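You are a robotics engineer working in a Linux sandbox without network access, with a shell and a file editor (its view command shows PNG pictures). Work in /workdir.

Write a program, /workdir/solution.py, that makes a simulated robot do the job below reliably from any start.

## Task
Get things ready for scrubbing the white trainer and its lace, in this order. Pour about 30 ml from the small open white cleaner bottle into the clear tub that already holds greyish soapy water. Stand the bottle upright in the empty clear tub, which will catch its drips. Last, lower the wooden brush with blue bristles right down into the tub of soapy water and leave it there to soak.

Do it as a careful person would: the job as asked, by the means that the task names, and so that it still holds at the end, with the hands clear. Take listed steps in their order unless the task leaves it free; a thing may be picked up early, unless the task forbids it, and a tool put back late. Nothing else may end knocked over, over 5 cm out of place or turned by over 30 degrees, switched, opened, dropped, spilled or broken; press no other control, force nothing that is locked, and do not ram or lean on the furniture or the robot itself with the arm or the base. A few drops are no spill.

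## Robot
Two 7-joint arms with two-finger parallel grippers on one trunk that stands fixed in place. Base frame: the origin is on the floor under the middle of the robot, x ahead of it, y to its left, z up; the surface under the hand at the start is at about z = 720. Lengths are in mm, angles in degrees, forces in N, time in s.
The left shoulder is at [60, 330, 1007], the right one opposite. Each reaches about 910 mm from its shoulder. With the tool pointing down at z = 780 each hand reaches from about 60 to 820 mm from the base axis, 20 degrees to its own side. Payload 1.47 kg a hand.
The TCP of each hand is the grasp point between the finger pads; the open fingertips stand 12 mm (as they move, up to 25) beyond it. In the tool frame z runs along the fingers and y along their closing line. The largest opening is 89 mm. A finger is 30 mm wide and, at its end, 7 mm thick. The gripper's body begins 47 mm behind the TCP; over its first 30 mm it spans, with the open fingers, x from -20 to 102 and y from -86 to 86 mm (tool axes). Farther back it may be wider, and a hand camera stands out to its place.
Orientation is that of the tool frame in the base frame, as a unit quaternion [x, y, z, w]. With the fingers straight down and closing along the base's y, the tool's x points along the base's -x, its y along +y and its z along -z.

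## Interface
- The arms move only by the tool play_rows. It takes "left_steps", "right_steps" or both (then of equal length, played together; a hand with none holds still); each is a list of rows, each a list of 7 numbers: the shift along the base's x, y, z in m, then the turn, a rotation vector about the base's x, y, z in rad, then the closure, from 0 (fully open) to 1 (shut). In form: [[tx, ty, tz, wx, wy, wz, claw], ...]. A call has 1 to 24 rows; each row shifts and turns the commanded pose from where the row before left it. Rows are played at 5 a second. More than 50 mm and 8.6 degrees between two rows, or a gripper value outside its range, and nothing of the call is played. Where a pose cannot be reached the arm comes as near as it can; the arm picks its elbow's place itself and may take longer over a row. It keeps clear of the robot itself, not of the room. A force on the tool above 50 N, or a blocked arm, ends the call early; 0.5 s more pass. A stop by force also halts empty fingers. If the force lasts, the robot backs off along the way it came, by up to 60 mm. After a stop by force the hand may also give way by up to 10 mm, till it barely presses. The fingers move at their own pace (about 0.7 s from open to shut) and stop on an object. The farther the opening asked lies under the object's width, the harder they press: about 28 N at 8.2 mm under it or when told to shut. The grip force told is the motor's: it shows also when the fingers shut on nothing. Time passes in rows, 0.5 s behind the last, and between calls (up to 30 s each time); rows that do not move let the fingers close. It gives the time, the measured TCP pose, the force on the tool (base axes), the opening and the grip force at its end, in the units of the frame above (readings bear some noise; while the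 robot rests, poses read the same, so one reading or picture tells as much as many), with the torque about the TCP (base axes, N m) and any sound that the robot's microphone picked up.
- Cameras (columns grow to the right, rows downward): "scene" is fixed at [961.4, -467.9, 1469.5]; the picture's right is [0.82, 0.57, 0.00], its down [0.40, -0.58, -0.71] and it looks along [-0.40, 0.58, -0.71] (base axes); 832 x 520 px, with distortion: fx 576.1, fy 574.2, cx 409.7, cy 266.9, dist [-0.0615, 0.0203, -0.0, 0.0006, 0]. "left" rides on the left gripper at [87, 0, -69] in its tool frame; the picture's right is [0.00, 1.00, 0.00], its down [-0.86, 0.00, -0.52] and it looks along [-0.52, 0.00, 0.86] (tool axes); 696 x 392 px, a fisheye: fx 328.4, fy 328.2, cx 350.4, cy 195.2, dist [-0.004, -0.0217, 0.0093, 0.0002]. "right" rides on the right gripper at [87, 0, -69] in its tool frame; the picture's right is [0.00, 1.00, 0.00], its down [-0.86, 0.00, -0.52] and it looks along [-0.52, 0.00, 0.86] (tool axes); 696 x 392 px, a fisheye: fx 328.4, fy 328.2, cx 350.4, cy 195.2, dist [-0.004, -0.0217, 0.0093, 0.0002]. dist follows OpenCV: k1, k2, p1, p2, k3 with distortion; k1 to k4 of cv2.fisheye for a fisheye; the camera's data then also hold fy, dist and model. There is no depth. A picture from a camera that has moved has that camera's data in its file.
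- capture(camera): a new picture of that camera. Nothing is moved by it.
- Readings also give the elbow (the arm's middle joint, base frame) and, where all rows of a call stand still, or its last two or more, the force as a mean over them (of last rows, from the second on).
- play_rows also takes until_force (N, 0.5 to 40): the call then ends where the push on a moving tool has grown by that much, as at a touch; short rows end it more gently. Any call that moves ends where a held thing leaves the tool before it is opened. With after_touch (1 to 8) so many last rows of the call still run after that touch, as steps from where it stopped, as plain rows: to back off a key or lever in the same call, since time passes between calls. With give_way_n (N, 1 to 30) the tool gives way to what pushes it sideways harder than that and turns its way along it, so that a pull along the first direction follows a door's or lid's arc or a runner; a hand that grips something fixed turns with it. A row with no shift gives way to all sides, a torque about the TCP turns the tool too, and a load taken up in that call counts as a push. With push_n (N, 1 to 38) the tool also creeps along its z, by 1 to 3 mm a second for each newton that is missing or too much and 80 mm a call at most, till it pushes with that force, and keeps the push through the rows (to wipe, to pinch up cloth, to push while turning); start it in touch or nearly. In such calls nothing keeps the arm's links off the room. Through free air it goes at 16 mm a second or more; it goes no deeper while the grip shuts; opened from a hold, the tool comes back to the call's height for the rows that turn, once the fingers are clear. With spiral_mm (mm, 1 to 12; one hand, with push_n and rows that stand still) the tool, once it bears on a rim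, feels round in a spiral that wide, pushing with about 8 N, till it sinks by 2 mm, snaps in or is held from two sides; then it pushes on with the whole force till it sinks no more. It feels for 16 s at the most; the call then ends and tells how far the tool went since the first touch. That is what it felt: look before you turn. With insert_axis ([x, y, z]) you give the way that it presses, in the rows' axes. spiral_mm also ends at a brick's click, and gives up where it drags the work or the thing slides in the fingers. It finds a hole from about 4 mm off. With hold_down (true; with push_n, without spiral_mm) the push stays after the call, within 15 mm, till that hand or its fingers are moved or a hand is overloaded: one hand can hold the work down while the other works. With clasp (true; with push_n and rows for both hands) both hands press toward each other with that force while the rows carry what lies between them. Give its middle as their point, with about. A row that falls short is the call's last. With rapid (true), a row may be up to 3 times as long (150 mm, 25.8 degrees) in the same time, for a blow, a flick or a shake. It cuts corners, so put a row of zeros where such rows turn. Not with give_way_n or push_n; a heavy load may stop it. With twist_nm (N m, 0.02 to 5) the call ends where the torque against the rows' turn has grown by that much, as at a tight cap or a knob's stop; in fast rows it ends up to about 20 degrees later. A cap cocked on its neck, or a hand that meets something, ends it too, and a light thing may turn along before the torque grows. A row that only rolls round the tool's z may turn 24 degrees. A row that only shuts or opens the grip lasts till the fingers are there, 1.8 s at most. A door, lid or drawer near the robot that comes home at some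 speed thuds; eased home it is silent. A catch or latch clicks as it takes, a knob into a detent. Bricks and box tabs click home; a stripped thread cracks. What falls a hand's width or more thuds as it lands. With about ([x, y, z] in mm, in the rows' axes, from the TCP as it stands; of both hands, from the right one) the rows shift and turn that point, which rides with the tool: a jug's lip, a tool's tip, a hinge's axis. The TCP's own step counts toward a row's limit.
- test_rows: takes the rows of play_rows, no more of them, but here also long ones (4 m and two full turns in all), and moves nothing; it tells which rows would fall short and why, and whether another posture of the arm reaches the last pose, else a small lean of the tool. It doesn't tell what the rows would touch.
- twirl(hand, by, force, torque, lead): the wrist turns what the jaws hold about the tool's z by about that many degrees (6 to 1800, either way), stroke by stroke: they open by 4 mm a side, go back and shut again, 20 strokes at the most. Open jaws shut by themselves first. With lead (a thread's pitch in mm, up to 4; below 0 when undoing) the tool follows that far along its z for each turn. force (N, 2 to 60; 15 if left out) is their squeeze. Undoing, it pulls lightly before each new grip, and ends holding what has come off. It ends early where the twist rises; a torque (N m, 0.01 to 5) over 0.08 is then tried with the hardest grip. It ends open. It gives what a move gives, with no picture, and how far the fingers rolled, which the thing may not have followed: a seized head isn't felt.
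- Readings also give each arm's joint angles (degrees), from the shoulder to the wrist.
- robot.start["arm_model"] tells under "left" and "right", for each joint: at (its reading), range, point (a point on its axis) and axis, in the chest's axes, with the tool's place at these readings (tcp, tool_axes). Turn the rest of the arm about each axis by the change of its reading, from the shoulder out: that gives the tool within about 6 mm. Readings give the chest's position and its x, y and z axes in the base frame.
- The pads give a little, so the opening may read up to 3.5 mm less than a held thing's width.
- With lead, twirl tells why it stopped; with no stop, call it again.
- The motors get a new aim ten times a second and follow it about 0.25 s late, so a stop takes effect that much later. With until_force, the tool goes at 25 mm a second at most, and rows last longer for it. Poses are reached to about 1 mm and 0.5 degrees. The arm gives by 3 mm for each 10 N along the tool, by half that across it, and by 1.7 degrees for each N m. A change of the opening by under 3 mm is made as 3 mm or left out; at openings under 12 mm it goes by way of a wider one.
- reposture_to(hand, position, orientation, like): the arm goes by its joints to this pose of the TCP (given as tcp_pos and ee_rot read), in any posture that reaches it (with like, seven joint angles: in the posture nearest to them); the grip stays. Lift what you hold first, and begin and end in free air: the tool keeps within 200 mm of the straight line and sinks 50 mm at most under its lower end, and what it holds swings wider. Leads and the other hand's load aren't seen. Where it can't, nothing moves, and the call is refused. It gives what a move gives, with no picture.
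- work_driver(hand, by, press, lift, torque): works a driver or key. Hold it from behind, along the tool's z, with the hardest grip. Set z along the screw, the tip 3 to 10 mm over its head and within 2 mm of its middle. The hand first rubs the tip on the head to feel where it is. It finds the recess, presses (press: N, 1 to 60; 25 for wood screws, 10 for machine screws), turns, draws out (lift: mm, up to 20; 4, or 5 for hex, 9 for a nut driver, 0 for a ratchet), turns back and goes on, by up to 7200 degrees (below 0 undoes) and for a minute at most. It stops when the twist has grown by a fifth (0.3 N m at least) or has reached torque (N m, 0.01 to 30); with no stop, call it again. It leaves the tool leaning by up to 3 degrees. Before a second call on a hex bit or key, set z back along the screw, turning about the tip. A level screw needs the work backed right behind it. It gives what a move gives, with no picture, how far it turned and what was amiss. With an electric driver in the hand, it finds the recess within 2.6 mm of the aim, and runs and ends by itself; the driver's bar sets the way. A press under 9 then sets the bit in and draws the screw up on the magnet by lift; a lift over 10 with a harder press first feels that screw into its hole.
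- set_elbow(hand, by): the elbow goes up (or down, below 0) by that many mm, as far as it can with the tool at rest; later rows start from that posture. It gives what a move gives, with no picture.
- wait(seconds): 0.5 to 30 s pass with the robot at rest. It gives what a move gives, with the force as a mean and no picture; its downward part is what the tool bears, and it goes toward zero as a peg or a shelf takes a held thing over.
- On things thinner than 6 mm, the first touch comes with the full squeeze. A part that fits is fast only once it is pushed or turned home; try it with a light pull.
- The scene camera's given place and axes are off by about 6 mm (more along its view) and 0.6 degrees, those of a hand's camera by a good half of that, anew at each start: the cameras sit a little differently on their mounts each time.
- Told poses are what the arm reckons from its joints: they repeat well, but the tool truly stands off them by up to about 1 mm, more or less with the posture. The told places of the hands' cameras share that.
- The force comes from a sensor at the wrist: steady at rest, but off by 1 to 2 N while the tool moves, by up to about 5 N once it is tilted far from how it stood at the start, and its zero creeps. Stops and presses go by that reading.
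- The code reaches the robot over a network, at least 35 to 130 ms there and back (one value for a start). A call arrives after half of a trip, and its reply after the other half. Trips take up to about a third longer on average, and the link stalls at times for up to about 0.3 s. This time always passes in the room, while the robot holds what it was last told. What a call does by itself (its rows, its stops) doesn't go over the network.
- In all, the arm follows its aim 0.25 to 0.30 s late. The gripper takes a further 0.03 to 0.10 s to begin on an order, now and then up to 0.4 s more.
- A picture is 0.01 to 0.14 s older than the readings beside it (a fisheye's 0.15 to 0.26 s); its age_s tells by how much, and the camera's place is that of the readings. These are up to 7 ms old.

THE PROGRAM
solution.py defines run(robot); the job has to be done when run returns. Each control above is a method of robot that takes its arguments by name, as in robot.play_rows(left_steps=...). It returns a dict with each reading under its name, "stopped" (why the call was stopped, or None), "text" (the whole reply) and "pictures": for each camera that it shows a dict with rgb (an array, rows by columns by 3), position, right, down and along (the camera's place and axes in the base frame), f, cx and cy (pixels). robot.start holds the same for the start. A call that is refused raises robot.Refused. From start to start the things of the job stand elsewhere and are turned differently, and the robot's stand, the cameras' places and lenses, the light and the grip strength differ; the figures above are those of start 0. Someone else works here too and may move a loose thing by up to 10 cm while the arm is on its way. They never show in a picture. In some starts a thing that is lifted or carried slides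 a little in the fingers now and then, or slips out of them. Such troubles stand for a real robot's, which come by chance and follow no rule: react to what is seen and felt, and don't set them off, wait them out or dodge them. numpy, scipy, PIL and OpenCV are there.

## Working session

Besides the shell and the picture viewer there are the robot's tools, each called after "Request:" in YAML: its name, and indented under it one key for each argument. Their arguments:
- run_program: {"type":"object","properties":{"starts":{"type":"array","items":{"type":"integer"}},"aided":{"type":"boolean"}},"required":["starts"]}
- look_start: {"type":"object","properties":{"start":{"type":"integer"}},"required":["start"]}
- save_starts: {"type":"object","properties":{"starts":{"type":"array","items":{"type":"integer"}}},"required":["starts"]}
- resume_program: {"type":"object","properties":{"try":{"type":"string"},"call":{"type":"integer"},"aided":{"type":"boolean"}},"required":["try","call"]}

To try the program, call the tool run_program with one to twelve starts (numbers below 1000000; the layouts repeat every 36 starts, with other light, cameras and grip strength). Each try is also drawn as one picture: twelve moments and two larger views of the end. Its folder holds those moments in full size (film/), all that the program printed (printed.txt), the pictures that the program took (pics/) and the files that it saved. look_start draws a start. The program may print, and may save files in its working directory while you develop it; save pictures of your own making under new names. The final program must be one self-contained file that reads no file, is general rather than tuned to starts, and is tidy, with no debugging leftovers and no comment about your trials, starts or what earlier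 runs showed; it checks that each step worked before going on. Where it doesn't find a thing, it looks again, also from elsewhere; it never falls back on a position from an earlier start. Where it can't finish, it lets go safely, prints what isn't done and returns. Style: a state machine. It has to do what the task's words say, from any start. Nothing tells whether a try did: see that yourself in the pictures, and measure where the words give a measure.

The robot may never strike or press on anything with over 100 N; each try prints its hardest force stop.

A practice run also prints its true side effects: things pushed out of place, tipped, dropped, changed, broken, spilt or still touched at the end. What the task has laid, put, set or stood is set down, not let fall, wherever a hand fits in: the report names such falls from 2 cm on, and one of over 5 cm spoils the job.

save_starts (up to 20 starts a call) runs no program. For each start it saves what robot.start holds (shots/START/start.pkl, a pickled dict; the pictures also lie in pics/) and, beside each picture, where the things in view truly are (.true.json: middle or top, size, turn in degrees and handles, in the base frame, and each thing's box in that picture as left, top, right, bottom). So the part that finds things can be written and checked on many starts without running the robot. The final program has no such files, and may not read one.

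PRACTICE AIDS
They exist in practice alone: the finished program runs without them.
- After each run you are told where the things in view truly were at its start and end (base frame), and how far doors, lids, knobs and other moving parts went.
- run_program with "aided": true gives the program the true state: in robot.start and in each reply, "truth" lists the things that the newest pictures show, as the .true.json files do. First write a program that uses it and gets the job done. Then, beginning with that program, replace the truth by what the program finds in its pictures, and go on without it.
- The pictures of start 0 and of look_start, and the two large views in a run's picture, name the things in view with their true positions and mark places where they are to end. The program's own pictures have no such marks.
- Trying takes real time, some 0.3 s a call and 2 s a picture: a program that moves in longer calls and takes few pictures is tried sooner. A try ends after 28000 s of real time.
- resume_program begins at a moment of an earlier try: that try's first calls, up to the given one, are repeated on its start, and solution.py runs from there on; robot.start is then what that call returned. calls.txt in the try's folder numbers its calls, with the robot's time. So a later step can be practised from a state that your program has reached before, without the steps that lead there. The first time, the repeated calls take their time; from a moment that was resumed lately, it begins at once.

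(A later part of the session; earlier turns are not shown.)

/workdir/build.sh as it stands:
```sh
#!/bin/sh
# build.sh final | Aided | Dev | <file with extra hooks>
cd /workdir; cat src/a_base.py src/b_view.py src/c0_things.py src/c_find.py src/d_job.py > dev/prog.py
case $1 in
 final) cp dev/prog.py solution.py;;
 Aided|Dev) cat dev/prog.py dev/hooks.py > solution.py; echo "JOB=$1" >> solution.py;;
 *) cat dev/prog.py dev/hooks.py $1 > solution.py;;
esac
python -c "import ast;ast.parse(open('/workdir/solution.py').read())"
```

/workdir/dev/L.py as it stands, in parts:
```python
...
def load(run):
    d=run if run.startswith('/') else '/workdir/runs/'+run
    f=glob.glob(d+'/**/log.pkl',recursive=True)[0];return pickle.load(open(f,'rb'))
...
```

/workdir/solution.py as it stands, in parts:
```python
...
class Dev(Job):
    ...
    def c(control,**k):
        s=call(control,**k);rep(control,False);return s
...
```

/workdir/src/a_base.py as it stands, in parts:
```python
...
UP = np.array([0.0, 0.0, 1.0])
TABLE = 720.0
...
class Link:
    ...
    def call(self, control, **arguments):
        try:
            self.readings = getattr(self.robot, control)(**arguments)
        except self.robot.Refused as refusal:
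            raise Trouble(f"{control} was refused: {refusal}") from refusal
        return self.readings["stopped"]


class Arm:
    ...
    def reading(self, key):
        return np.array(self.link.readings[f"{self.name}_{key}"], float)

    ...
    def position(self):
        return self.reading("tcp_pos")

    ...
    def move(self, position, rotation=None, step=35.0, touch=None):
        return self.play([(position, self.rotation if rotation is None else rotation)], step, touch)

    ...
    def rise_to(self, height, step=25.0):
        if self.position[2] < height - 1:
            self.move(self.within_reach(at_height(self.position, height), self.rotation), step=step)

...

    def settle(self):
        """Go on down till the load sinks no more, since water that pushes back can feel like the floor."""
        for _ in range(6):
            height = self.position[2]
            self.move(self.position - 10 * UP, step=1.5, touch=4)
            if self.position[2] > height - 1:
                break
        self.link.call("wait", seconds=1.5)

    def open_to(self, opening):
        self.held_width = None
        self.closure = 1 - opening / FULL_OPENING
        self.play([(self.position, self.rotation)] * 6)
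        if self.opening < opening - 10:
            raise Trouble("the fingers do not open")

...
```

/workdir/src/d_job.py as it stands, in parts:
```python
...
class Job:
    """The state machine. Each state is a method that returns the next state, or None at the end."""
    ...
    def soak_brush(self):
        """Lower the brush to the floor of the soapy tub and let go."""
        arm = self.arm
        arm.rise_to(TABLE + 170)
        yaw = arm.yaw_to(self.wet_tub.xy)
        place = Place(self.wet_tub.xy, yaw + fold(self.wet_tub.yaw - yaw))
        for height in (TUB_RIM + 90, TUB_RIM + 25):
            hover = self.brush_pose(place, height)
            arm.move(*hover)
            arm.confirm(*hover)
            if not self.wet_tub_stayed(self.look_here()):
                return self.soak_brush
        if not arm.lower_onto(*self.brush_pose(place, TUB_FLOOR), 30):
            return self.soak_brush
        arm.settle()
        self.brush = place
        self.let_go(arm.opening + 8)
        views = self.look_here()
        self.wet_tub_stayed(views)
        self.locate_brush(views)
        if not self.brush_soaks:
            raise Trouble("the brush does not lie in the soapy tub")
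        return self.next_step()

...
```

Request:
resume_program:
  try: "051_start1132"
  call: 121

```text
start 1132: the program ran to its end; ended at 214 s after 7 calls; force stops 0; side effects: none; picture: runs/057_start1132/film.png
truly, at the start (base frame, mm): white cleaner bottle middle [759.0, -49.0, 777.0], turned 45.0 degrees; right plastic tub middle [594.0, 15.0, 751.0], turned 95.0 degrees; left plastic tub middle [700.0, -160.0, 751.0], turned -90.0 degrees; blue scrubbing brush middle [866.0, 137.0, 737.0], turned 106.0 degrees; purple toothbrush middle [624.0, 161.0, 728.0], turned 40.0 degrees; black suede brush middle [680.0, 259.0, 730.0], turned -20.0 degrees; white shoelace middle [605.0, 429.0, 735.0]
truly, at the end (base frame, mm): white cleaner bottle middle [701.0, -162.0, 781.0], turned 52.0 degrees; right plastic tub middle [594.0, 14.0, 751.0], turned 95.0 degrees; left plastic tub middle [700.0, -160.0, 751.0], turned -90.0 degrees; blue scrubbing brush middle [597.0, 12.0, 741.0], turned -175.0 degrees; purple toothbrush middle [624.0, 161.0, 728.0], turned 40.0 degrees; black suede brush middle [680.0, 259.0, 730.0], turned -20.0 degrees; white bottle cap middle [950.0, -30.0, 734.0], turned -90.0 degrees; sponge middle [780.0, -330.0, 736.0]; red cloth middle [789.0, 354.0, 733.0], its own corners [[621.0, 359.0, 743.0], [802.0, 344.0, 725.0], [881.0, 437.0, 723.0], [838.0, 363.0, 773.0]], 45% lying open; white shoelace middle [605.0, 429.0, 735.0]; black polishing block middle [973.0, -177.0, 742.0], turned -94.0 degrees
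start 203.4 [592.9  11.5 759.4] 44.0 [-0.1, 0.5, -0.1] [-0.06, -0.01, -0.03] stopped in row 9 (le
play_rows 204.7 [592.8  11.4 757.7] 44.0 [-0.3, 0.3, -0.1] [-0.05, -0.12, -0.02] stopped in row 4 (le
play_rows 206.1 [592.5  11.6 757.4] 44.0 [-0.1, 0.3, 0.2] [-0.03, -0.04, -0.02] stopped in row 4 (le
wait 208.2 [592.7  11.7 757.7] 44.0 [0.0, 0.6, 0.1] [-0.02, -0.11, -0.02] 
open 210.2 [592.4  11.4 757.2] 52.4 [0.0, 0.4, -0.4] [-0.05, -0.02, -0.02] 
up 213.7 [592.2  11.5 884.9] 52.4 [-0.2, 0.2, -0.6] [-0.03, -0.05, -0.02]
```

```bash
cd /workdir && python - <<'E'
import cv2,glob,numpy as np
fs=sorted(glob.glob('runs/057_start1132/pics/*_left.png'))
cv2.imwrite('view/r054.png',np.hstack([cv2.imread(f) for f in fs]))
E
tail -14 runs/051_start1135/calls.txt; tail -14 runs/044_start1125/calls.txt
```

```text
136 235.4 s wait
137 235.4 s capture
138 235.6 s capture
139 241.3 s play_rows
140 243.9 s play_rows
141 245.9 s play_rows
142 249.3 s play_rows
143 250.4 s wait
144 250.4 s capture
145 250.6 s capture
146 253.9 s wait
147 255.9 s play_rows
148 257.1 s play_rows
149 259.4 s reposture_to
93 166.8 s wait
94 166.9 s capture
95 167.1 s capture
96 172.9 s play_rows
97 174.0 s play_rows
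98 176.0 s play_rows
99 179.0 s play_rows
100 180.1 s wait
101 180.2 s capture
102 180.3 s capture
103 183.5 s wait
104 185.5 s play_rows
105 186.7 s play_rows
106 189.4 s reposture_to
```

View /workdir/view/r054.png

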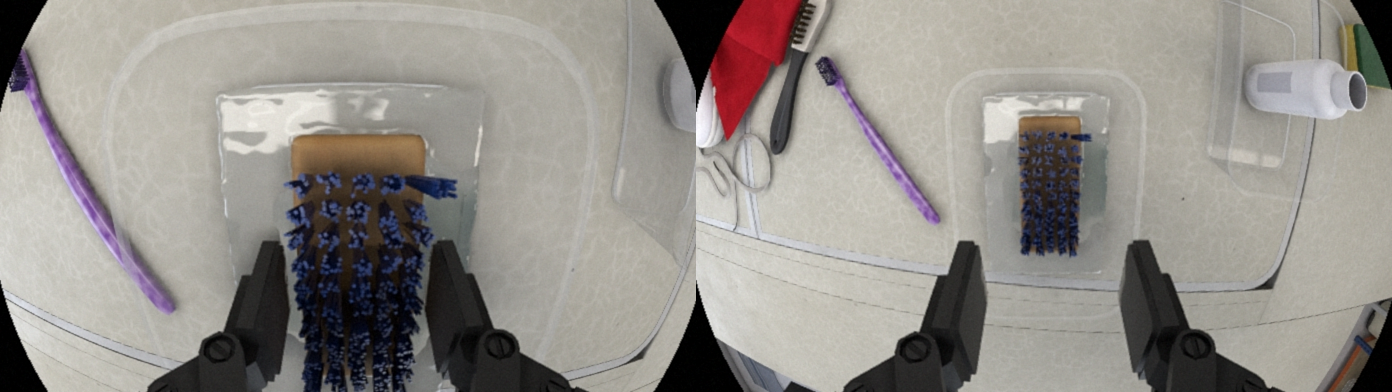

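Request:
resume_program:
  try: "044_start1125"
  call: 97

```text
start 1125: the program ran to its end; ended at 183 s after 6 calls; force stops 0; side effects: none; picture: runs/058_start1125/film.png
truly, at the start (base frame, mm): white cleaner bottle middle [914.0, 247.0, 777.0], turned -131.0 degrees; right plastic tub middle [529.0, 5.0, 751.0], turned 87.0 degrees; left plastic tub middle [598.0, -172.0, 751.0], turned -70.0 degrees; blue scrubbing brush middle [787.0, 160.0, 737.0], turned -172.0 degrees; purple toothbrush middle [574.0, 161.0, 728.0], turned 40.0 degrees
truly, at the end (base frame, mm): white cleaner bottle middle [601.0, -171.0, 781.0], turned 177.0 degrees; right plastic tub middle [528.0, 5.0, 751.0], turned 86.0 degrees; left plastic tub middle [598.0, -172.0, 751.0], turned -70.0 degrees; blue scrubbing brush middle [527.0, 9.0, 742.0], turned 171.0 degrees; purple toothbrush middle [574.0, 161.0, 728.0], turned 40.0 degrees; black suede brush middle [630.0, 259.0, 730.0], turned -20.0 degrees; white bottle cap middle [900.0, -30.0, 734.0], turned -90.0 degrees; sponge middle [730.0, -330.0, 736.0]; red cloth middle [739.0, 354.0, 733.0], its own corners [[571.0, 359.0, 743.0], [752.0, 344.0, 725.0], [831.0, 437.0, 723.0], [788.0, 363.0, 773.0]], 45% lying open
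start 174.0 [530.2   2.1 770.1] 44.0 [0.0, -0.4, 0.3] [0.02, 0.0, 0.02] stopped in row 2 (le
play_rows 175.4 [530.3   2.  769.9] 44.0 [-0.3, -0.5, 1.0] [0.01, 0.03, 0.03] stopped in row 4 (le
wait 177.4 [530.2   2.1 769.9] 44.0 [-0.2, -0.5, 0.7] [0.01, 0.03, 0.04] 
open 179.5 [530.2   2.4 769.8] 52.4 [-0.1, -0.3, 0.1] [0.02, -0.03, 0.01] 
up 182.6 [529.9   2.8 885.2] 52.4 [0.0, -0.3, 0.0] [0.03, -0.01, 0.02]
```

```bash
cd /workdir && cat > dev/x15.py <<'E'
import time
def run(robot):
    j=Job(robot);a=max(j.arms,key=lambda a:a.reading('grasp_force'));a.closure=1;n=a.name
    def rep(t,pic=True):
        r=j.link.readings;print(t,r['t'],np.round(a.position,1),a.opening,r[n+'_contact_force'],r[n+'_ft_torque'],(r['stopped'] or '')[:20])
        if pic: robot.capture(camera=n)
    rep('start');robot.capture(camera='scene')
    for k in range(5):
        a.move(a.position-1.5*UP,step=0.5);j.link.call('wait',seconds=0.6);rep('push',k in(2,4))
        if a.reading('contact_force')[2]>14: break
    robot.capture(camera='scene')
E
./build.sh dev/x15.py; python - <<'E'
import glob,pickle,numpy as np,sys
from scipy.spatial.transform import Rotation as R
for f in sorted(glob.glob('runs/*/log.pkl')):
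    try: log,moves,d=pickle.load(open(f,'rb'))
    except Exception as e: continue
    idx=[i for i,m in enumerate(moves) if 'soak_brush' in m[1] and 'lower_onto' in m[1]]
    g=[i for i,m in enumerate(moves) if 'take_brush' in m[1] and 'shut_on' in m[1]]
    if not idx or not g: continue
    i=idx[-1];g=[k for k in g if k<i][-1]
    h='left' if moves[g][2]['left_grasp_force']>5 else 'right'
    P=lambda k:np.array(moves[k][2][h+'_tcp_pos']);M=R.from_quat(moves[i][2][h+'_ee_rot']).as_matrix()
    l=[x for x in log if isinstance(x,dict) and 'soak_brush' in x['stack']]
    if not l: continue
    tr=l[-3]['truth'] if len(l)>2 else l[-1]['truth']
    if 'right plastic tub' not in tr: continue
    t=tr['right plastic tub'];b=tr['blue scrubbing brush'];y=np.radians(t['yaw']+90);c=np.array([[np.cos(y),np.sin(y)],[-np.sin(y),np.cos(y)]])
    o=c@(np.array(b['centre'][:2])-t['centre'][:2])
    print(f[5:16],'dz %4.1f'%(P(i)[2]-P(g)[2]),'lean %2.0f'%np.degrees(np.arccos(-M[2,2])),'off',np.round(o,1),'dyaw %.0f'%((b['yaw']-t['yaw'])%180-90),'tubyaw',t['yaw'],'z',b['centre'][2],{k:v for k,v in b.items() if 'tilt' in k or 'tip' in k})
E
```

```text
013_start36 dz  3.9 lean 18 off [-0.1  1. ] dyaw 0 tubyaw -96.0 z 835.0 {'tilt': 0}
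013_start39 dz  7.9 lean 21 off [-0.  1.] dyaw 0 tubyaw 0.0 z 832.0 {'tilt': 3}
013_start68 dz  3.6 lean  3 off [-1.  0.] dyaw 0 tubyaw -89.0 z 834.0 {'tilt': 0}
013_start71 dz  9.7 lean 15 off [0. 0.] dyaw 0 tubyaw -70.0 z 830.0 {'tilt': 1}
015_start37 dz  4.3 lean 15 off [-1.  -0.1] dyaw 0 tubyaw -94.0 z 834.0 {'tilt': 0}
015_start38 dz  3.8 lean  0 off [0. 0.] dyaw 0 tubyaw 0.0 z 834.0 {'tilt': 1}
015_start40 dz  4.7 lean  0 off [0. 0.] dyaw 0 tubyaw 0.0 z 835.0 {'tilt': 1}
015_start41 dz  9.8 lean  6 off [0.9 0.4] dyaw 0 tubyaw -111.0 z 828.0 {'tilt': 1}
015_start42 dz  4.8 lean 21 off [-1.  -0.1] dyaw 0 tubyaw -94.0 z 834.0 {'tilt': 3}
015_start43 dz 10.9 lean  9 off [ 1.3 -0.5] dyaw 0 tubyaw -115.0 z 835.0 {'tilt': 1}
015_start44 dz  5.1 lean 18 off [ 2.2 -0.1] dyaw 0 tubyaw -115.0 z 834.0 {'tilt': 3}
015_start45 dz  3.7 lean  9 off [-0.1  1. ] dyaw 1 tubyaw 87.0 z 836.0 {'tilt': 0}
015_start46 dz  4.9 lean 18 off [ 1. -0.] dyaw 0 tubyaw -89.0 z 835.0 {'tilt': 0}
015_start47 dz  7.0 lean  0 off [ 1.  -0.1] dyaw 0 tubyaw -87.0 z 832.0 {'tilt': 1}
015_start48 dz  4.2 lean 18 off [3.2 0.2] dyaw 0 tubyaw -76.0 z 834.0 {'tilt': 0}
015_start49 dz  3.7 lean  0 off [0. 0.] dyaw 0 tubyaw 0.0 z 834.0 {'tilt': 0}
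016_start50 dz  4.4 lean  0 off [ 3. -1.] dyaw 0 tubyaw 0.0 z 823.0 {'tilt': 0}
016_start51 dz  7.4 lean 21 off [5.1 0.2] dyaw -3 tubyaw 77.0 z 821.0 {'tilt': 9}
016_start52 dz  4.3 lean 15 off [ 1.8 -2.2] dyaw 0 tubyaw 95.0 z 825.0 {'tilt': 0}
016_start53 dz  4.2 lean  0 off [ 3. -2.] dyaw 0 tubyaw 0.0 z 825.0 {'tilt': 1}
016_start54 dz  4.1 lean  3 off [ 2. -3.] dyaw -1 tubyaw 0.0 z 825.0 {'tilt': 0}
016_start55 dz  4.0 lean  6 off [ 0. -1.] dyaw 0 tubyaw 0.0 z 824.0 {'tilt': 0}
018_start56 dz  3.9 lean 12 off [-3.2  0.2] dyaw 0 tubyaw 75.0 z 823.0 {'tilt': 1}
018_start57 dz  4.1 lean  9 off [ 2. -1.] dyaw 1 tubyaw 1.0 z 824.0 {'tilt': 0}
018_start58 dz  3.9 lean 15 off [4. 0.] dyaw -1 tubyaw 0.0 z 826.0 {'tilt': 0}
018_start59 dz 13.4 lean 12 off [ 6. -5.] dyaw -1 tubyaw 0.0 z 814.0 {'tilt': 2}
018_start60 dz  3.9 lean  3 off [-1.  4.] dyaw -1 tubyaw 0.0 z 823.0 {'tilt': 0}
018_start61 dz  6.3 lean 21 off [6. 0.] dyaw -1 tubyaw 0.0 z 823.0 {'tilt': 2}
018_start62 dz  9.6 lean 15 off [-3. -2.] dyaw 0 tubyaw 0.0 z 819.0 {'tilt': 2}
019_start62 dz  4.4 lean 21 off [-2. -3.] dyaw 0 tubyaw 0.0 z 824.0 {'tilt': 0}
019_start63 dz  6.3 lean 12 off [ 2. -2.] dyaw 0 tubyaw 90.0 z 825.0 {'tilt': 7}
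019_start64 dz  9.8 lean 18 off [-2. -2.] dyaw -1 tubyaw 0.0 z 818.0 {'tilt': 0}
019_start65 dz  3.9 lean 15 off [2.2 5.4] dyaw 0 tubyaw -99.0 z 824.0 {'tilt': 0}
019_start66 dz  4.1 lean  6 off [1.3 0.6] dyaw 0 tubyaw -69.0 z 825.0 {'tilt': 0}
019_start67 dz  4.2 lean 15 off [-6.  2.] dyaw -1 tubyaw 0.0 z 825.0 {'tilt': 1}
019_start69 dz 10.7 lean  6 off [ 1. -1.] dyaw -1 tubyaw 0.0 z 818.0 {'tilt': 0}
019_start70 dz  3.8 lean  0 off [ 1.7 -1.5] dyaw 1 tubyaw -112.0 z 824.0 {'tilt': 0}
023_start10 dz  3.8 lean  3 off [-1.  0.] dyaw -1 tubyaw -89.0 z 825.0 {'tilt': 0}
023_start10 dz  3.9 lean  0 off [-3.  -0.9] dyaw -1 tubyaw -89.0 z 824.0 {'tilt': 0}
023_start68 dz  3.8 lean  3 off [-1.  1.] dyaw 0 tubyaw -89.0 z 825.0 {'tilt': 0}
```

Request:
resume_program:
  try: "044_start1125"
  call: 97

```text
start 1125: the program ran to its end; ended at 187 s after 15 calls; force stops 0; side effects: blue brush is still touched; picture: runs/059_start1125/film.png
truly, at the start (base frame, mm): white cleaner bottle middle [914.0, 247.0, 777.0], turned -131.0 degrees; right plastic tub middle [529.0, 5.0, 751.0], turned 87.0 degrees; left plastic tub middle [598.0, -172.0, 751.0], turned -70.0 degrees; blue scrubbing brush middle [787.0, 160.0, 737.0], turned -172.0 degrees; purple toothbrush middle [574.0, 161.0, 728.0], turned 40.0 degrees
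truly, at the end (base frame, mm): white cleaner bottle middle [601.0, -171.0, 781.0], turned 177.0 degrees; right plastic tub middle [529.0, 5.0, 751.0], turned 87.0 degrees; left plastic tub middle [598.0, -172.0, 751.0], turned -70.0 degrees; blue scrubbing brush middle [529.0, 2.0, 742.0], turned 178.0 degrees; purple toothbrush middle [574.0, 161.0, 728.0], turned 40.0 degrees; black suede brush middle [630.0, 259.0, 730.0], turned -20.0 degrees; white bottle cap middle [900.0, -30.0, 734.0], turned -90.0 degrees; sponge middle [730.0, -330.0, 736.0]; red cloth middle [739.0, 354.0, 733.0], its own corners [[571.0, 359.0, 743.0], [752.0, 344.0, 725.0], [831.0, 437.0, 723.0], [788.0, 363.0, 773.0]], 45% lying open; white shoelace middle [555.0, 429.0, 735.0]; black polishing block middle [923.0, -177.0, 742.0], turned -94.0 degrees
start 174.0 [530.2   2.1 770.1] 44.0 [0.0, -0.4, 0.3] [0.02, 0.0, 0.02] stopped in row 2 (le
push 176.6 [530.2   2.1 769.9] 44.0 [0.4, -0.4, 2.5] [0.0, 0.08, 0.03] 
push 179.0 [530.1   2.  769.7] 44.0 [0.3, -0.7, 4.1] [-0.08, 0.16, 0.05] 
push 181.4 [530.1   2.  767.8] 44.0 [0.6, -0.8, 3.3] [-0.05, 0.11, 0.06] 
push 184.0 [530.3   2.6 766.2] 44.0 [0.4, -0.7, 3.6] [-0.07, 0.07, 0.04] 
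push 186.4 [530.5   2.2 766.2] 44.0 [-0.9, 0.5, 5.8] [-0.07, 0.08, 0.01]
```

```bash
cd /workdir
python - <<'E'
p='src/a_base.py';s=open(p).read()
a=s.index('    def settle(self):');b=s.index('    def open_to(self')
s=s[:a]+'''    def press_flat(self):
        """Press the load down till it sinks no more, so that no end of it is left to fall as the fingers open."""
        for _ in range(4):
            height = self.position[2]
            self.move(self.position - 15 * UP, step=1.5, touch=8)
            if self.position[2] > height - 1:
                break
        self.link.call("wait", seconds=1.5)

'''+s[b:]
open(p,'w').write(s)
p='src/d_job.py';s=open(p).read()
s=s.replace('arm.settle()','arm.press_flat()')
open(p,'w').write(s)
E
cat > dev/x15.py <<'E'
import time
def run(robot):
    j=Job(robot);a=max(j.arms,key=lambda a:a.reading('grasp_force'));a.closure=1;n=a.name;a.held_width=a.opening
    def rep(t,pic=True):
        r=j.link.readings;print(t,r['t'],np.round(a.position,1),a.opening,r[n+'_contact_force'],r[n+'_ft_torque'],(r['stopped'] or '')[:20])
        if pic: robot.capture(camera=n)
    rep('start',False)
    call=j.link.call
    def c(control,**k):
        s=call(control,**k);rep(control,False);return s
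    j.link.call=c
    a.press_flat()
    j.link.call=call
    a.open_to(a.opening+8);rep('open')
    a.rise_to(TABLE+165,step=10);rep('up')
E
./build.sh dev/x15.py
```

```text
(no output)
```

Request:
resume_program:
  try: "044_start1125"
  call: 97

```text
start 1125: the program ran to its end; ended at 185 s after 7 calls; force stops 0; side effects: none; picture: runs/060_start1125/film.png
truly, at the start (base frame, mm): white cleaner bottle middle [914.0, 247.0, 777.0], turned -131.0 degrees; right plastic tub middle [529.0, 5.0, 751.0], turned 87.0 degrees; left plastic tub middle [598.0, -172.0, 751.0], turned -70.0 degrees; blue scrubbing brush middle [787.0, 160.0, 737.0], turned -172.0 degrees; purple toothbrush middle [574.0, 161.0, 728.0], turned 40.0 degrees
truly, at the end (base frame, mm): white cleaner bottle middle [601.0, -171.0, 781.0], turned 177.0 degrees; right plastic tub middle [529.0, 5.0, 751.0], turned 87.0 degrees; left plastic tub middle [598.0, -172.0, 751.0], turned -70.0 degrees; blue scrubbing brush middle [529.0, 1.0, 741.0], turned 178.0 degrees; purple toothbrush middle [574.0, 161.0, 728.0], turned 40.0 degrees; black suede brush middle [630.0, 259.0, 730.0], turned -20.0 degrees; white bottle cap middle [900.0, -30.0, 734.0], turned -90.0 degrees; sponge middle [730.0, -330.0, 736.0]; red cloth middle [739.0, 354.0, 733.0], its own corners [[571.0, 359.0, 743.0], [752.0, 344.0, 725.0], [831.0, 437.0, 723.0], [788.0, 363.0, 773.0]], 45% lying open
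start 174.0 [530.2   2.1 770.1] 44.0 [0.0, -0.4, 0.3] [0.02, 0.0, 0.02] stopped in row 2 (le
play_rows 176.1 [530.8   2.2 766.3] 44.0 [-0.2, -0.7, 0.9] [-0.01, -0.02, 0.04] stopped in row 8 (le
play_rows 177.8 [530.5   2.1 766.2] 44.0 [0.1, -0.7, 0.6] [0.04, -0.01, 0.03] stopped in row 5 (le
wait 179.8 [530.5   2.3 766.2] 44.0 [-0.3, -0.6, 0.0] [0.06, -0.02, 0.01] 
open 181.8 [530.5   2.2 766.2] 52.4 [-0.2, -0.3, -0.1] [0.03, -0.04, 0.01] 
up 185.0 [529.5   2.6 884.9] 52.4 [-0.1, -0.3, -0.2] [0.02, -0.03, 0.02]
```

Request:
resume_program:
  try: "051_start1135"
  call: 140

```text
start 1135: the program ran to its end; ended at 253 s after 6 calls; force stops 0; side effects: none; picture: runs/061_start1135/film.png
truly, at the start (base frame, mm): white cleaner bottle middle [903.0, 88.0, 777.0], turned 53.0 degrees; right plastic tub middle [580.0, 10.0, 751.0], turned 0.0 degrees; left plastic tub middle [650.0, -160.0, 751.0], turned -90.0 degrees; blue scrubbing brush middle [787.0, 185.0, 737.0], turned -40.0 degrees; purple toothbrush middle [574.0, 161.0, 728.0], turned 40.0 degrees; white shoelace middle [555.0, 429.0, 735.0]; black suede brush middle [630.0, 259.0, 730.0], turned -20.0 degrees; red cloth middle [739.0, 354.0, 733.0], its own corners [[571.0, 359.0, 743.0], [752.0, 344.0, 725.0], [831.0, 437.0, 723.0], [788.0, 363.0, 773.0]], 45% lying open; unlaced white trainer middle [680.0, 486.0, 773.0], turned -138.0 degrees
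truly, at the end (base frame, mm): white cleaner bottle middle [652.0, -157.0, 781.0], turned 33.0 degrees; right plastic tub middle [582.0, 10.0, 751.0], turned -1.0 degrees; left plastic tub middle [650.0, -160.0, 751.0], turned -90.0 degrees; blue scrubbing brush middle [586.0, 15.0, 741.0], turned -91.0 degrees; purple toothbrush middle [574.0, 161.0, 728.0], turned 40.0 degrees; black suede brush middle [630.0, 259.0, 730.0], turned -20.0 degrees; white bottle cap middle [900.0, -30.0, 734.0], turned -90.0 degrees; sponge middle [730.0, -330.0, 736.0]; red cloth middle [739.0, 354.0, 733.0], its own corners [[571.0, 359.0, 743.0], [752.0, 344.0, 725.0], [831.0, 437.0, 723.0], [788.0, 363.0, 773.0]], 45% lying open; black polishing block middle [923.0, -177.0, 742.0], turned -94.0 degrees; white shoelace middle [555.0, 429.0, 735.0]
start 243.9 [584.   11.5 754.5] 44.0 [0.1, 0.6, 0.3] [-0.08, -0.01, -0.01] stopped in row 10 (l
play_rows 245.6 [583.6  11.2 754.4] 44.0 [0.2, 0.2, 0.5] [-0.05, -0.05, -0.02] stopped in row 5 (le
wait 247.6 [583.6  11.2 754.4] 44.0 [0.0, 0.4, 0.0] [-0.04, -0.02, -0.01] 
open 249.6 [583.5  12.  754.4] 52.4 [-0.1, 0.5, 0.0] [-0.07, -0.05, 0.0] 
up 253.1 [583.   11.9 884.3] 52.4 [0.0, 0.2, -0.2] [-0.03, -0.02, -0.01]
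```

Request:
resume_program:
  try: "051_start1132"
  call: 121

```text
start 1132: the program ran to its end; ended at 215 s after 7 calls; force stops 0; side effects: none; picture: runs/062_start1132/film.png
truly, at the start (base frame, mm): white cleaner bottle middle [759.0, -49.0, 777.0], turned 45.0 degrees; right plastic tub middle [594.0, 15.0, 751.0], turned 95.0 degrees; left plastic tub middle [700.0, -160.0, 751.0], turned -90.0 degrees; blue scrubbing brush middle [866.0, 137.0, 737.0], turned 106.0 degrees; purple toothbrush middle [624.0, 161.0, 728.0], turned 40.0 degrees; black suede brush middle [680.0, 259.0, 730.0], turned -20.0 degrees; white shoelace middle [605.0, 429.0, 735.0]
truly, at the end (base frame, mm): white cleaner bottle middle [701.0, -162.0, 781.0], turned 52.0 degrees; right plastic tub middle [594.0, 14.0, 751.0], turned 95.0 degrees; left plastic tub middle [700.0, -160.0, 751.0], turned -90.0 degrees; blue scrubbing brush middle [596.0, 12.0, 741.0], turned -174.0 degrees; purple toothbrush middle [624.0, 161.0, 728.0], turned 40.0 degrees; black suede brush middle [680.0, 259.0, 730.0], turned -20.0 degrees; white bottle cap middle [950.0, -30.0, 734.0], turned -90.0 degrees; sponge middle [780.0, -330.0, 736.0]; red cloth middle [789.0, 354.0, 733.0], its own corners [[621.0, 359.0, 743.0], [802.0, 344.0, 725.0], [881.0, 437.0, 723.0], [838.0, 363.0, 773.0]], 45% lying open; white shoelace middle [605.0, 429.0, 735.0]; black polishing block middle [973.0, -177.0, 742.0], turned -94.0 degrees
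start 203.4 [592.9  11.5 759.4] 44.0 [-0.1, 0.5, -0.1] [-0.06, -0.01, -0.03] stopped in row 9 (le
play_rows 205.2 [592.4  11.8 757.4] 44.0 [-0.3, 0.3, -0.1] [-0.07, -0.07, -0.05] stopped in row 6 (le
play_rows 207.0 [592.8  11.3 757.4] 44.0 [0.1, 0.3, -0.5] [-0.04, -0.05, -0.03] stopped in row 6 (le
wait 209.1 [591.6  11.2 757.6] 44.0 [-0.2, 0.6, -0.3] [-0.04, -0.05, -0.02] 
open 211.2 [592.4  11.5 757.7] 51.6 [-0.2, 0.2, -0.5] [-0.02, -0.05, -0.02] 
up 214.5 [592.4  11.7 884.8] 51.1 [0.0, 0.4, -0.4] [-0.04, -0.02, -0.03]
```

```bash
cd /workdir && ./build.sh final && cp solution.py dev/solution_v9.py && awk 'length>120' solution.py; diff dev/solution_v8.py solution.py
```

```text
271a272,280
>     def press_flat(self):
>         """Press the load down till it sinks no more, so that no end of it is left to fall as the fingers open."""
>         for _ in range(4):
>             height = self.position[2]
>             self.move(self.position - 15 * UP, step=1.5, touch=8)
>             if self.position[2] > height - 1:
>                 break
>         self.link.call("wait", seconds=1.5)
> 
1259a1269
>         arm.press_flat()
```

Request:
run_program:
  starts: [1168,1139,1140,1141,1142,1144,1145,1146,1147,1148,1149,1150]

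```text
start 1168: the program ran to its end; ended at 378 s after 211 calls; force stops 0; side effects: none; picture: runs/063_start1168/film.png
truly, at the start (base frame, mm): white cleaner bottle middle [759.0, -49.0, 777.0], turned 45.0 degrees; right plastic tub middle [594.0, 15.0, 751.0], turned 95.0 degrees; left plastic tub middle [700.0, -160.0, 751.0], turned -90.0 degrees; blue scrubbing brush middle [866.0, 137.0, 737.0], turned 106.0 degrees
truly, at the end (base frame, mm): white cleaner bottle middle [698.0, -158.0, 781.0], turned 60.0 degrees; right plastic tub middle [594.0, 15.0, 751.0], turned 95.0 degrees; left plastic tub middle [700.0, -160.0, 751.0], turned -90.0 degrees; blue scrubbing brush middle [592.0, 16.0, 741.0], turned -174.0 degrees; white shoelace middle [605.0, 429.0, 735.0]; unlaced white trainer middle [730.0, 486.0, 773.0], turned -138.0 degrees; black suede brush middle [680.0, 259.0, 730.0], turned -20.0 degrees; purple toothbrush middle [624.0, 161.0, 728.0], turned 40.0 degrees; sponge middle [780.0, -330.0, 736.0]; red cloth middle [789.0, 354.0, 733.0], its own corners [[621.0, 359.0, 743.0], [802.0, 344.0, 725.0], [881.0, 437.0, 723.0], [838.0, 363.0, 773.0]], 45% lying open
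truly, parts that move: spray bottle trigger turns from 0 (shut) to 20 (open) degrees: -0 at the start, -0 to -0 on the way, -0 at the end
soak_brush: the held thing has slipped
take_brush: the held thing has slipped
Done: about 30 ml poured, the bottle stands in the empty tub, the brush soaks.

start 1139: the program ran to its end; ended at 191 s after 108 calls; force stops 0; side effects: none; picture: runs/063_start1139/film.png
truly, at the start (base frame, mm): white cleaner bottle middle [858.0, 24.0, 777.0], turned 4.0 degrees; right plastic tub middle [580.0, 10.0, 751.0], turned 0.0 degrees; left plastic tub middle [678.0, -167.0, 751.0], turned -81.0 degrees; blue scrubbing brush middle [804.0, 205.0, 737.0], turned -159.0 degrees; purple toothbrush middle [574.0, 161.0, 728.0], turned 40.0 degrees; sponge middle [730.0, -330.0, 736.0]
truly, at the end (base frame, mm): white cleaner bottle middle [681.0, -164.0, 781.0], turned -13.0 degrees; right plastic tub middle [582.0, 10.0, 751.0], turned -1.0 degrees; left plastic tub middle [678.0, -167.0, 751.0], turned -81.0 degrees; blue scrubbing brush middle [586.0, 17.0, 741.0], turned 89.0 degrees; white shoelace middle [555.0, 429.0, 735.0]; unlaced white trainer middle [680.0, 486.0, 773.0], turned -138.0 degrees; black suede brush middle [630.0, 259.0, 730.0], turned -20.0 degrees; sponge middle [730.0, -330.0, 736.0]; purple toothbrush middle [574.0, 161.0, 728.0], turned 40.0 degrees; red cloth middle [739.0, 354.0, 733.0], its own corners [[571.0, 359.0, 743.0], [752.0, 344.0, 725.0], [831.0, 437.0, 723.0], [788.0, 363.0, 773.0]], 45% lying open
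truly, parts that move: spray bottle trigger turns from 0 (shut) to 20 (open) degrees: -0 at the start, -0 to -0 on the way, -0 at the end
Done: about 29 ml poured, the bottle stands in the empty tub, the brush soaks.

start 1140: the program ran to its end; ended at 208 s after 122 calls; force stops 0; side effects: none; picture: runs/063_start1140/film.png
truly, at the start (base frame, mm): white cleaner bottle middle [820.0, -9.0, 777.0], turned 110.0 degrees; right plastic tub middle [580.0, 60.0, 751.0], turned 0.0 degrees; left plastic tub middle [650.0, -110.0, 751.0], turned -90.0 degrees; blue scrubbing brush middle [761.0, 128.0, 737.0], turned 120.0 degrees; purple toothbrush middle [574.0, 211.0, 728.0], turned 40.0 degrees; sponge middle [730.0, -280.0, 736.0]
truly, at the end (base frame, mm): white cleaner bottle middle [649.0, -108.0, 781.0], turned 103.0 degrees; right plastic tub middle [580.0, 60.0, 751.0], turned 0.0 degrees; left plastic tub middle [650.0, -110.0, 751.0], turned -90.0 degrees; blue scrubbing brush middle [579.0, 62.0, 741.0], turned 88.0 degrees; white shoelace middle [555.0, 479.0, 735.0]; black suede brush middle [630.0, 309.0, 730.0], turned -20.0 degrees; purple toothbrush middle [574.0, 211.0, 728.0], turned 40.0 degrees; unlaced white trainer middle [680.0, 536.0, 773.0], turned -138.0 degrees; red cloth middle [739.0, 404.0, 733.0], its own corners [[571.0, 409.0, 743.0], [752.0, 394.0, 725.0], [831.0, 487.0, 723.0], [788.0, 413.0, 773.0]], 45% lying open; sponge middle [730.0, -280.0, 736.0]
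truly, parts that move: spray bottle trigger turns from 0 (shut) to 20 (open) degrees: -0 at the start, -0 to -0 on the way, -0 at the end
Done: about 31 ml poured, the bottle stands in the empty tub, the brush soaks.

start 1141: the program ran to its end; ended at 191 s after 108 calls; force stops 0; side effects: none; picture: runs/063_start1141/film.png
truly, at the start (base frame, mm): white cleaner bottle middle [907.0, 178.0, 777.0], turned 87.0 degrees; right plastic tub middle [580.0, 10.0, 751.0], turned 0.0 degrees; left plastic tub middle [706.0, -175.0, 751.0], turned -6.0 degrees; blue scrubbing brush middle [810.0, 153.0, 737.0], turned 86.0 degrees; purple toothbrush middle [574.0, 162.0, 728.0], turned 40.0 degrees; black suede brush middle [630.0, 259.0, 730.0], turned -20.0 degrees; white shoelace middle [555.0, 430.0, 735.0]; red cloth middle [739.0, 354.0, 733.0], its own corners [[571.0, 359.0, 743.0], [752.0, 344.0, 725.0], [830.0, 437.0, 723.0], [788.0, 363.0, 773.0]], 45% lying open
truly, at the end (base frame, mm): white cleaner bottle middle [713.0, -172.0, 781.0], turned 60.0 degrees; right plastic tub middle [580.0, 10.0, 751.0], turned 0.0 degrees; left plastic tub middle [706.0, -175.0, 751.0], turned -6.0 degrees; blue scrubbing brush middle [581.0, 9.0, 741.0], turned 88.0 degrees; white shoelace middle [555.0, 430.0, 735.0]; unlaced white trainer middle [680.0, 486.0, 773.0], turned -138.0 degrees; black suede brush middle [630.0, 259.0, 730.0], turned -20.0 degrees; sponge middle [730.0, -330.0, 736.0]; purple toothbrush middle [574.0, 162.0, 728.0], turned 40.0 degrees; red cloth middle [739.0, 354.0, 733.0], its own corners [[571.0, 359.0, 743.0], [752.0, 344.0, 725.0], [830.0, 437.0, 723.0], [788.0, 363.0, 773.0]], 45% lying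 open
truly, parts that move: spray bottle trigger turns from 0 (shut) to 20 (open) degrees: -0 at the start, -0 to -0 on the way, -0 at the end
Done: about 31 ml poured, the bottle stands in the empty tub, the brush soaks.

start 1142: the program ran to its end; ended at 188 s after 110 calls; force stops 0; side effects: none; picture: runs/063_start1142/film.png
truly, at the start (base frame, mm): white cleaner bottle middle [856.0, 130.0, 777.0], turned -16.0 degrees; right plastic tub middle [630.0, -40.0, 751.0], turned 0.0 degrees; left plastic tub middle [687.0, -228.0, 751.0], turned 109.0 degrees; blue scrubbing brush middle [775.0, 97.0, 737.0], turned 98.0 degrees
truly, at the end (base frame, mm): white cleaner bottle middle [687.0, -232.0, 781.0], turned -43.0 degrees; right plastic tub middle [630.0, -40.0, 751.0], turned 0.0 degrees; left plastic tub middle [687.0, -228.0, 751.0], turned 109.0 degrees; blue scrubbing brush middle [630.0, -42.0, 741.0], turned 89.0 degrees; white shoelace middle [605.0, 379.0, 735.0]; unlaced white trainer middle [730.0, 436.0, 773.0], turned -138.0 degrees; black suede brush middle [680.0, 209.0, 730.0], turned -20.0 degrees; sponge middle [780.0, -380.0, 736.0]
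Done: about 30 ml poured, the bottle stands in the empty tub, the brush soaks.

start 1144: the program ran to its end; ended at 194 s after 109 calls; force stops 0; side effects: none; picture: runs/063_start1144/film.png
truly, at the start (base frame, mm): white cleaner bottle middle [723.0, 16.0, 777.0], turned 72.0 degrees; right plastic tub middle [580.0, 10.0, 751.0], turned 0.0 degrees; left plastic tub middle [627.0, -152.0, 751.0], turned 97.0 degrees; blue scrubbing brush middle [823.0, 188.0, 737.0], turned 133.0 degrees; purple toothbrush middle [574.0, 161.0, 728.0], turned 40.0 degrees; black suede brush middle [630.0, 259.0, 730.0], turned -20.0 degrees; white shoelace middle [555.0, 429.0, 735.0]; sponge middle [730.0, -330.0, 736.0]
truly, at the end (base frame, mm): white cleaner bottle middle [621.0, -153.0, 781.0], turned 53.0 degrees; right plastic tub middle [580.0, 10.0, 751.0], turned 0.0 degrees; left plastic tub middle [627.0, -152.0, 751.0], turned 97.0 degrees; blue scrubbing brush middle [582.0, 12.0, 741.0], turned 89.0 degrees; white shoelace middle [555.0, 429.0, 735.0]; unlaced white trainer middle [680.0, 486.0, 773.0], turned -138.0 degrees; black suede brush middle [630.0, 259.0, 730.0], turned -20.0 degrees; sponge middle [730.0, -330.0, 736.0]; purple toothbrush middle [574.0, 161.0, 728.0], turned 40.0 degrees; red cloth middle [739.0, 354.0, 733.0], its own corners [[571.0, 359.0, 743.0], [752.0, 344.0, 725.0], [831.0, 437.0, 723.0], [788.0, 363.0, 773.0]], 45% lying open
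truly, parts that move: spray bottle trigger turns from 0 (shut) to 20 (open) degrees: -0 at the start, -0 to -0 on the way, -0 at the end
Done: about 30 ml poured, the bottle stands in the empty tub, the brush soaks.

start 1145: the program ran to its end; ended at 265 s after 151 calls; force stops 0; side effects: none; picture: runs/063_start1145/film.png
truly, at the start (base frame, mm): white cleaner bottle middle [755.0, -22.0, 777.0], turned 171.0 degrees; right plastic tub middle [605.0, -68.0, 751.0], turned -99.0 degrees; left plastic tub middle [650.0, -210.0, 751.0], turned -90.0 degrees; blue scrubbing brush middle [803.0, 126.0, 737.0], turned 135.0 degrees; purple toothbrush middle [574.0, 111.0, 728.0], turned 40.0 degrees
truly, at the end (base frame, mm): white cleaner bottle middle [650.0, -211.0, 781.0], turned 155.0 degrees; right plastic tub middle [605.0, -68.0, 751.0], turned -99.0 degrees; left plastic tub middle [650.0, -210.0, 751.0], turned -90.0 degrees; blue scrubbing brush middle [603.0, -66.0, 741.0], turned 172.0 degrees; white shoelace middle [555.0, 379.0, 735.0]; unlaced white trainer middle [680.0, 436.0, 773.0], turned -138.0 degrees; sponge middle [730.0, -380.0, 736.0]; black suede brush middle [630.0, 209.0, 730.0], turned -20.0 degrees; red cloth middle [739.0, 304.0, 733.0], its own corners [[571.0, 309.0, 743.0], [752.0, 294.0, 725.0], [830.0, 387.0, 723.0], [788.0, 313.0, 773.0]], 45% lying open; purple toothbrush middle [574.0, 111.0, 728.0], turned 40.0 degrees; lace loop middle [590.0, 767.0, 813.0]
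truly, parts that move: spray bottle trigger turns from 0 (shut) to 20 (open) degrees: -0 at the start, -0 to -0 on the way, -0 at the end
take_brush: the hand met something beside the brush
Done: about 30 ml poured, the bottle stands in the empty tub, the brush soaks.

start 1146: the program ran to its end; ended at 214 s after 122 calls; force stops 0; side effects: none; picture: runs/063_start1146/film.png
truly, at the start (base frame, mm): white cleaner bottle middle [750.0, -2.0, 777.0], turned -56.0 degrees; right plastic tub middle [570.0, 35.0, 751.0], turned -69.0 degrees; left plastic tub middle [606.0, -140.0, 751.0], turned 89.0 degrees; blue scrubbing brush middle [776.0, 190.0, 737.0], turned -124.0 degrees; purple toothbrush middle [574.0, 212.0, 728.0], turned 40.0 degrees; black suede brush middle [630.0, 309.0, 730.0], turned -20.0 degrees
truly, at the end (base frame, mm): white cleaner bottle middle [605.0, -139.0, 781.0], turned -61.0 degrees; right plastic tub middle [570.0, 35.0, 751.0], turned -69.0 degrees; left plastic tub middle [606.0, -140.0, 751.0], turned 89.0 degrees; blue scrubbing brush middle [569.0, 35.0, 741.0], turned -158.0 degrees; white shoelace middle [555.0, 480.0, 735.0]; black suede brush middle [630.0, 309.0, 730.0], turned -20.0 degrees; purple toothbrush middle [574.0, 212.0, 728.0], turned 40.0 degrees; unlaced white trainer middle [680.0, 536.0, 773.0], turned -138.0 degrees; red cloth middle [739.0, 404.0, 733.0], its own corners [[571.0, 409.0, 743.0], [752.0, 394.0, 725.0], [830.0, 487.0, 723.0], [788.0, 413.0, 773.0]], 45% lying open; sponge middle [730.0, -280.0, 736.0]
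truly, parts that move: spray bottle trigger turns from 0 (shut) to 20 (open) degrees: -0 at the start, -0 to -0 on the way, -0 at the end
Done: about 30 ml poured, the bottle stands in the empty tub, the brush soaks.

start 1147: the program ran to its end; ended at 273 s after 151 calls; force stops 0; side effects: none; picture: runs/063_start1147/film.png
truly, at the start (base frame, mm): white cleaner bottle middle [764.0, -158.0, 777.0], turned 12.0 degrees; right plastic tub middle [580.0, 10.0, 751.0], turned 0.0 degrees; left plastic tub middle [602.0, -171.0, 751.0], turned 3.0 degrees; blue scrubbing brush middle [800.0, 190.0, 737.0], turned 41.0 degrees; purple toothbrush middle [574.0, 161.0, 728.0], turned 40.0 degrees; black suede brush middle [630.0, 259.0, 730.0], turned -20.0 degrees; white shoelace middle [555.0, 429.0, 735.0]; sponge middle [730.0, -330.0, 736.0]
truly, at the end (base frame, mm): white cleaner bottle middle [601.0, -170.0, 781.0], turned 17.0 degrees; right plastic tub middle [580.0, 10.0, 751.0], turned 0.0 degrees; left plastic tub middle [602.0, -171.0, 751.0], turned 3.0 degrees; blue scrubbing brush middle [578.0, 12.0, 741.0], turned -91.0 degrees; white shoelace middle [555.0, 429.0, 735.0]; unlaced white trainer middle [680.0, 486.0, 773.0], turned -138.0 degrees; black suede brush middle [630.0, 259.0, 730.0], turned -20.0 degrees; sponge middle [730.0, -330.0, 736.0]; purple toothbrush middle [574.0, 161.0, 728.0], turned 40.0 degrees; red cloth middle [739.0, 354.0, 733.0], its own corners [[571.0, 359.0, 743.0], [752.0, 344.0, 725.0], [831.0, 437.0, 723.0], [788.0, 363.0, 773.0]], 45% lying open
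truly, parts that move: spray bottle trigger turns from 0 (shut) to 20 (open) degrees: -0 at the start, -0 to -0 on the way, -0 at the end
take_bottle: the bottle has slid too far down
Done: about 31 ml poured, the bottle stands in the empty tub, the brush soaks.

start 1148: the program ran to its end; ended at 329 s after 187 calls; force stops 0; side effects: none; picture: runs/063_start1148/film.png
truly, at the start (base frame, mm): white cleaner bottle middle [927.0, -175.0, 777.0], turned 63.0 degrees; right plastic tub middle [526.0, -233.0, 751.0], turned -89.0 degrees; left plastic tub middle [612.0, -367.0, 751.0], turned 86.0 degrees; blue scrubbing brush middle [733.0, -65.0, 737.0], turned -18.0 degrees; lace loop middle [590.0, 617.0, 813.0]; lace loop middle [574.0, 669.0, 817.0]; laced white trainer middle [584.0, 640.0, 777.0], turned -2.0 degrees
truly, at the end (base frame, mm): white cleaner bottle middle [611.0, -366.0, 781.0], turned 45.0 degrees; right plastic tub middle [526.0, -233.0, 751.0], turned -89.0 degrees; left plastic tub middle [612.0, -367.0, 751.0], turned 86.0 degrees; blue scrubbing brush middle [521.0, -231.0, 741.0], turned 0.0 degrees; white shoelace middle [555.0, 229.0, 735.0]; unlaced white trainer middle [680.0, 286.0, 773.0], turned -138.0 degrees; laced white trainer middle [584.0, 640.0, 777.0], turned -2.0 degrees; sponge middle [730.0, -530.0, 736.0]
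truly, parts that move: spray bottle trigger turns from 0 (shut) to 20 (open) degrees: -0 at the start, -0 to -0 on the way, -0 at the end
soak_brush: the held thing has slipped
take_brush: the held thing has slipped
Done: about 30 ml poured, the bottle stands in the empty tub, the brush soaks.

start 1149: the program ran to its end; ended at 197 s after 108 calls; force stops 0; side effects: none; picture: runs/063_start1149/film.png
truly, at the start (base frame, mm): white cleaner bottle middle [878.0, 72.0, 777.0], turned 165.0 degrees; right plastic tub middle [630.0, 10.0, 751.0], turned 0.0 degrees; left plastic tub middle [723.0, -178.0, 751.0], turned -76.0 degrees; blue scrubbing brush middle [770.0, 137.0, 737.0], turned -150.0 degrees
truly, at the end (base frame, mm): white cleaner bottle middle [722.0, -176.0, 781.0], turned 143.0 degrees; right plastic tub middle [630.0, 10.0, 751.0], turned 0.0 degrees; left plastic tub middle [723.0, -178.0, 751.0], turned -76.0 degrees; blue scrubbing brush middle [634.0, 12.0, 741.0], turned 90.0 degrees; white shoelace middle [605.0, 430.0, 735.0]; unlaced white trainer middle [730.0, 486.0, 773.0], turned -138.0 degrees; black suede brush middle [680.0, 259.0, 730.0], turned -20.0 degrees; purple toothbrush middle [624.0, 162.0, 728.0], turned 40.0 degrees; sponge middle [780.0, -330.0, 736.0]; red cloth middle [789.0, 354.0, 733.0], its own corners [[621.0, 359.0, 743.0], [802.0, 344.0, 725.0], [880.0, 437.0, 723.0], [838.0, 363.0, 773.0]], 45% lying open
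truly, parts that move: spray bottle trigger turns from 0 (shut) to 20 (open) degrees: -0 at the start, -0 to -0 on the way, -0 at the end
Done: about 30 ml poured, the bottle stands in the empty tub, the brush soaks.

start 1150: the program ran to its end; ended at 193 s after 108 calls; force stops 0; side effects: none; picture: runs/063_start1150/film.png
truly, at the start (base frame, mm): white cleaner bottle middle [866.0, 97.0, 777.0], turned 154.0 degrees; right plastic tub middle [599.0, 3.0, 751.0], turned -112.0 degrees; left plastic tub middle [650.0, -160.0, 751.0], turned -90.0 degrees; blue scrubbing brush middle [747.0, 137.0, 737.0], turned 82.0 degrees; purple toothbrush middle [574.0, 161.0, 728.0], turned 40.0 degrees; black suede brush middle [630.0, 259.0, 730.0], turned -20.0 degrees; white shoelace middle [555.0, 429.0, 735.0]
truly, at the end (base frame, mm): white cleaner bottle middle [650.0, -158.0, 781.0], turned 134.0 degrees; right plastic tub middle [601.0, 7.0, 751.0], turned -111.0 degrees; left plastic tub middle [650.0, -160.0, 751.0], turned -90.0 degrees; blue scrubbing brush middle [606.0, 11.0, 741.0], turned 158.0 degrees; white shoelace middle [555.0, 429.0, 735.0]; unlaced white trainer middle [680.0, 486.0, 773.0], turned -138.0 degrees; black suede brush middle [630.0, 259.0, 730.0], turned -20.0 degrees; sponge middle [730.0, -330.0, 736.0]; purple toothbrush middle [574.0, 161.0, 728.0], turned 40.0 degrees; red cloth middle [739.0, 354.0, 733.0], its own corners [[571.0, 359.0, 743.0], [752.0, 344.0, 725.0], [831.0, 437.0, 723.0], [788.0, 363.0, 773.0]], 45% lying open
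truly, parts that move: spray bottle trigger turns from 0 (shut) to 20 (open) degrees: -0 at the start, -0 to -0 on the way, -0 at the end
Done: about 30 ml poured, the bottle stands in the empty tub, the brush soaks.
```

```bash
cd /workdir; python - <<'E'
import cv2,glob,numpy as np,re
runs=sorted(glob.glob('runs/063_*'))
t=[]
for r in runs:
    fs=sorted(glob.glob(r+'/pics/*_left.png')+glob.glob(r+'/pics/*_right.png'),key=lambda f:int(f.split('/')[-1].split('_')[0]))
    im=cv2.imread(fs[-1])[30:340,215:485].copy()
    cv2.putText(im,r[-4:],(4,16),0,0.55,(0,0,255),2);t.append(im)
cv2.imwrite('view/r063.png',np.vstack([np.hstack(t[i:i+6]) for i in range(0,12,6)]))
E
python dev/t_pa.py '063*' 2>&1 | tail -14
```

```text
063_start1139 ['29'] [1483, 1525, 1551, 1555, 1566]
063_start1140 ['31'] [1895, 1913, 1918, 1920, 1929, 1933, 1935, 1937, 1937, 1952]
063_start1141 ['31'] [1848, 1858, 1871, 1965]
063_start1142 ['30'] [1805, 1853, 1883, 1894]
063_start1144 ['30'] [2049, 2057, 2069, 2079, 2081, 2097]
063_start1145 ['30'] [1580, 1924, 1990, 2004, 2008, 2012, 2017, 2087]
063_start1146 ['30'] [1848, 1861, 1865, 1879, 1893, 1898, 1901, 1916]
063_start1147 ['31'] [1939, 1954, 1972, 1983, 1991, 2073, 2090, 2104]
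063_start1148 ['30'] [1373, 1516]
063_start1149 ['30'] [1945, 1992, 2001, 2007, 2031, 2037, 2043, 2049, 2070]
063_start1150 ['30'] [1748, 1750, 1771, 1777, 1784, 1885, 1889, 1899]
063_start1168 ['30'] [1644, 1772, 1843, 1965, 2001, 2004, 2005, 2012]
```

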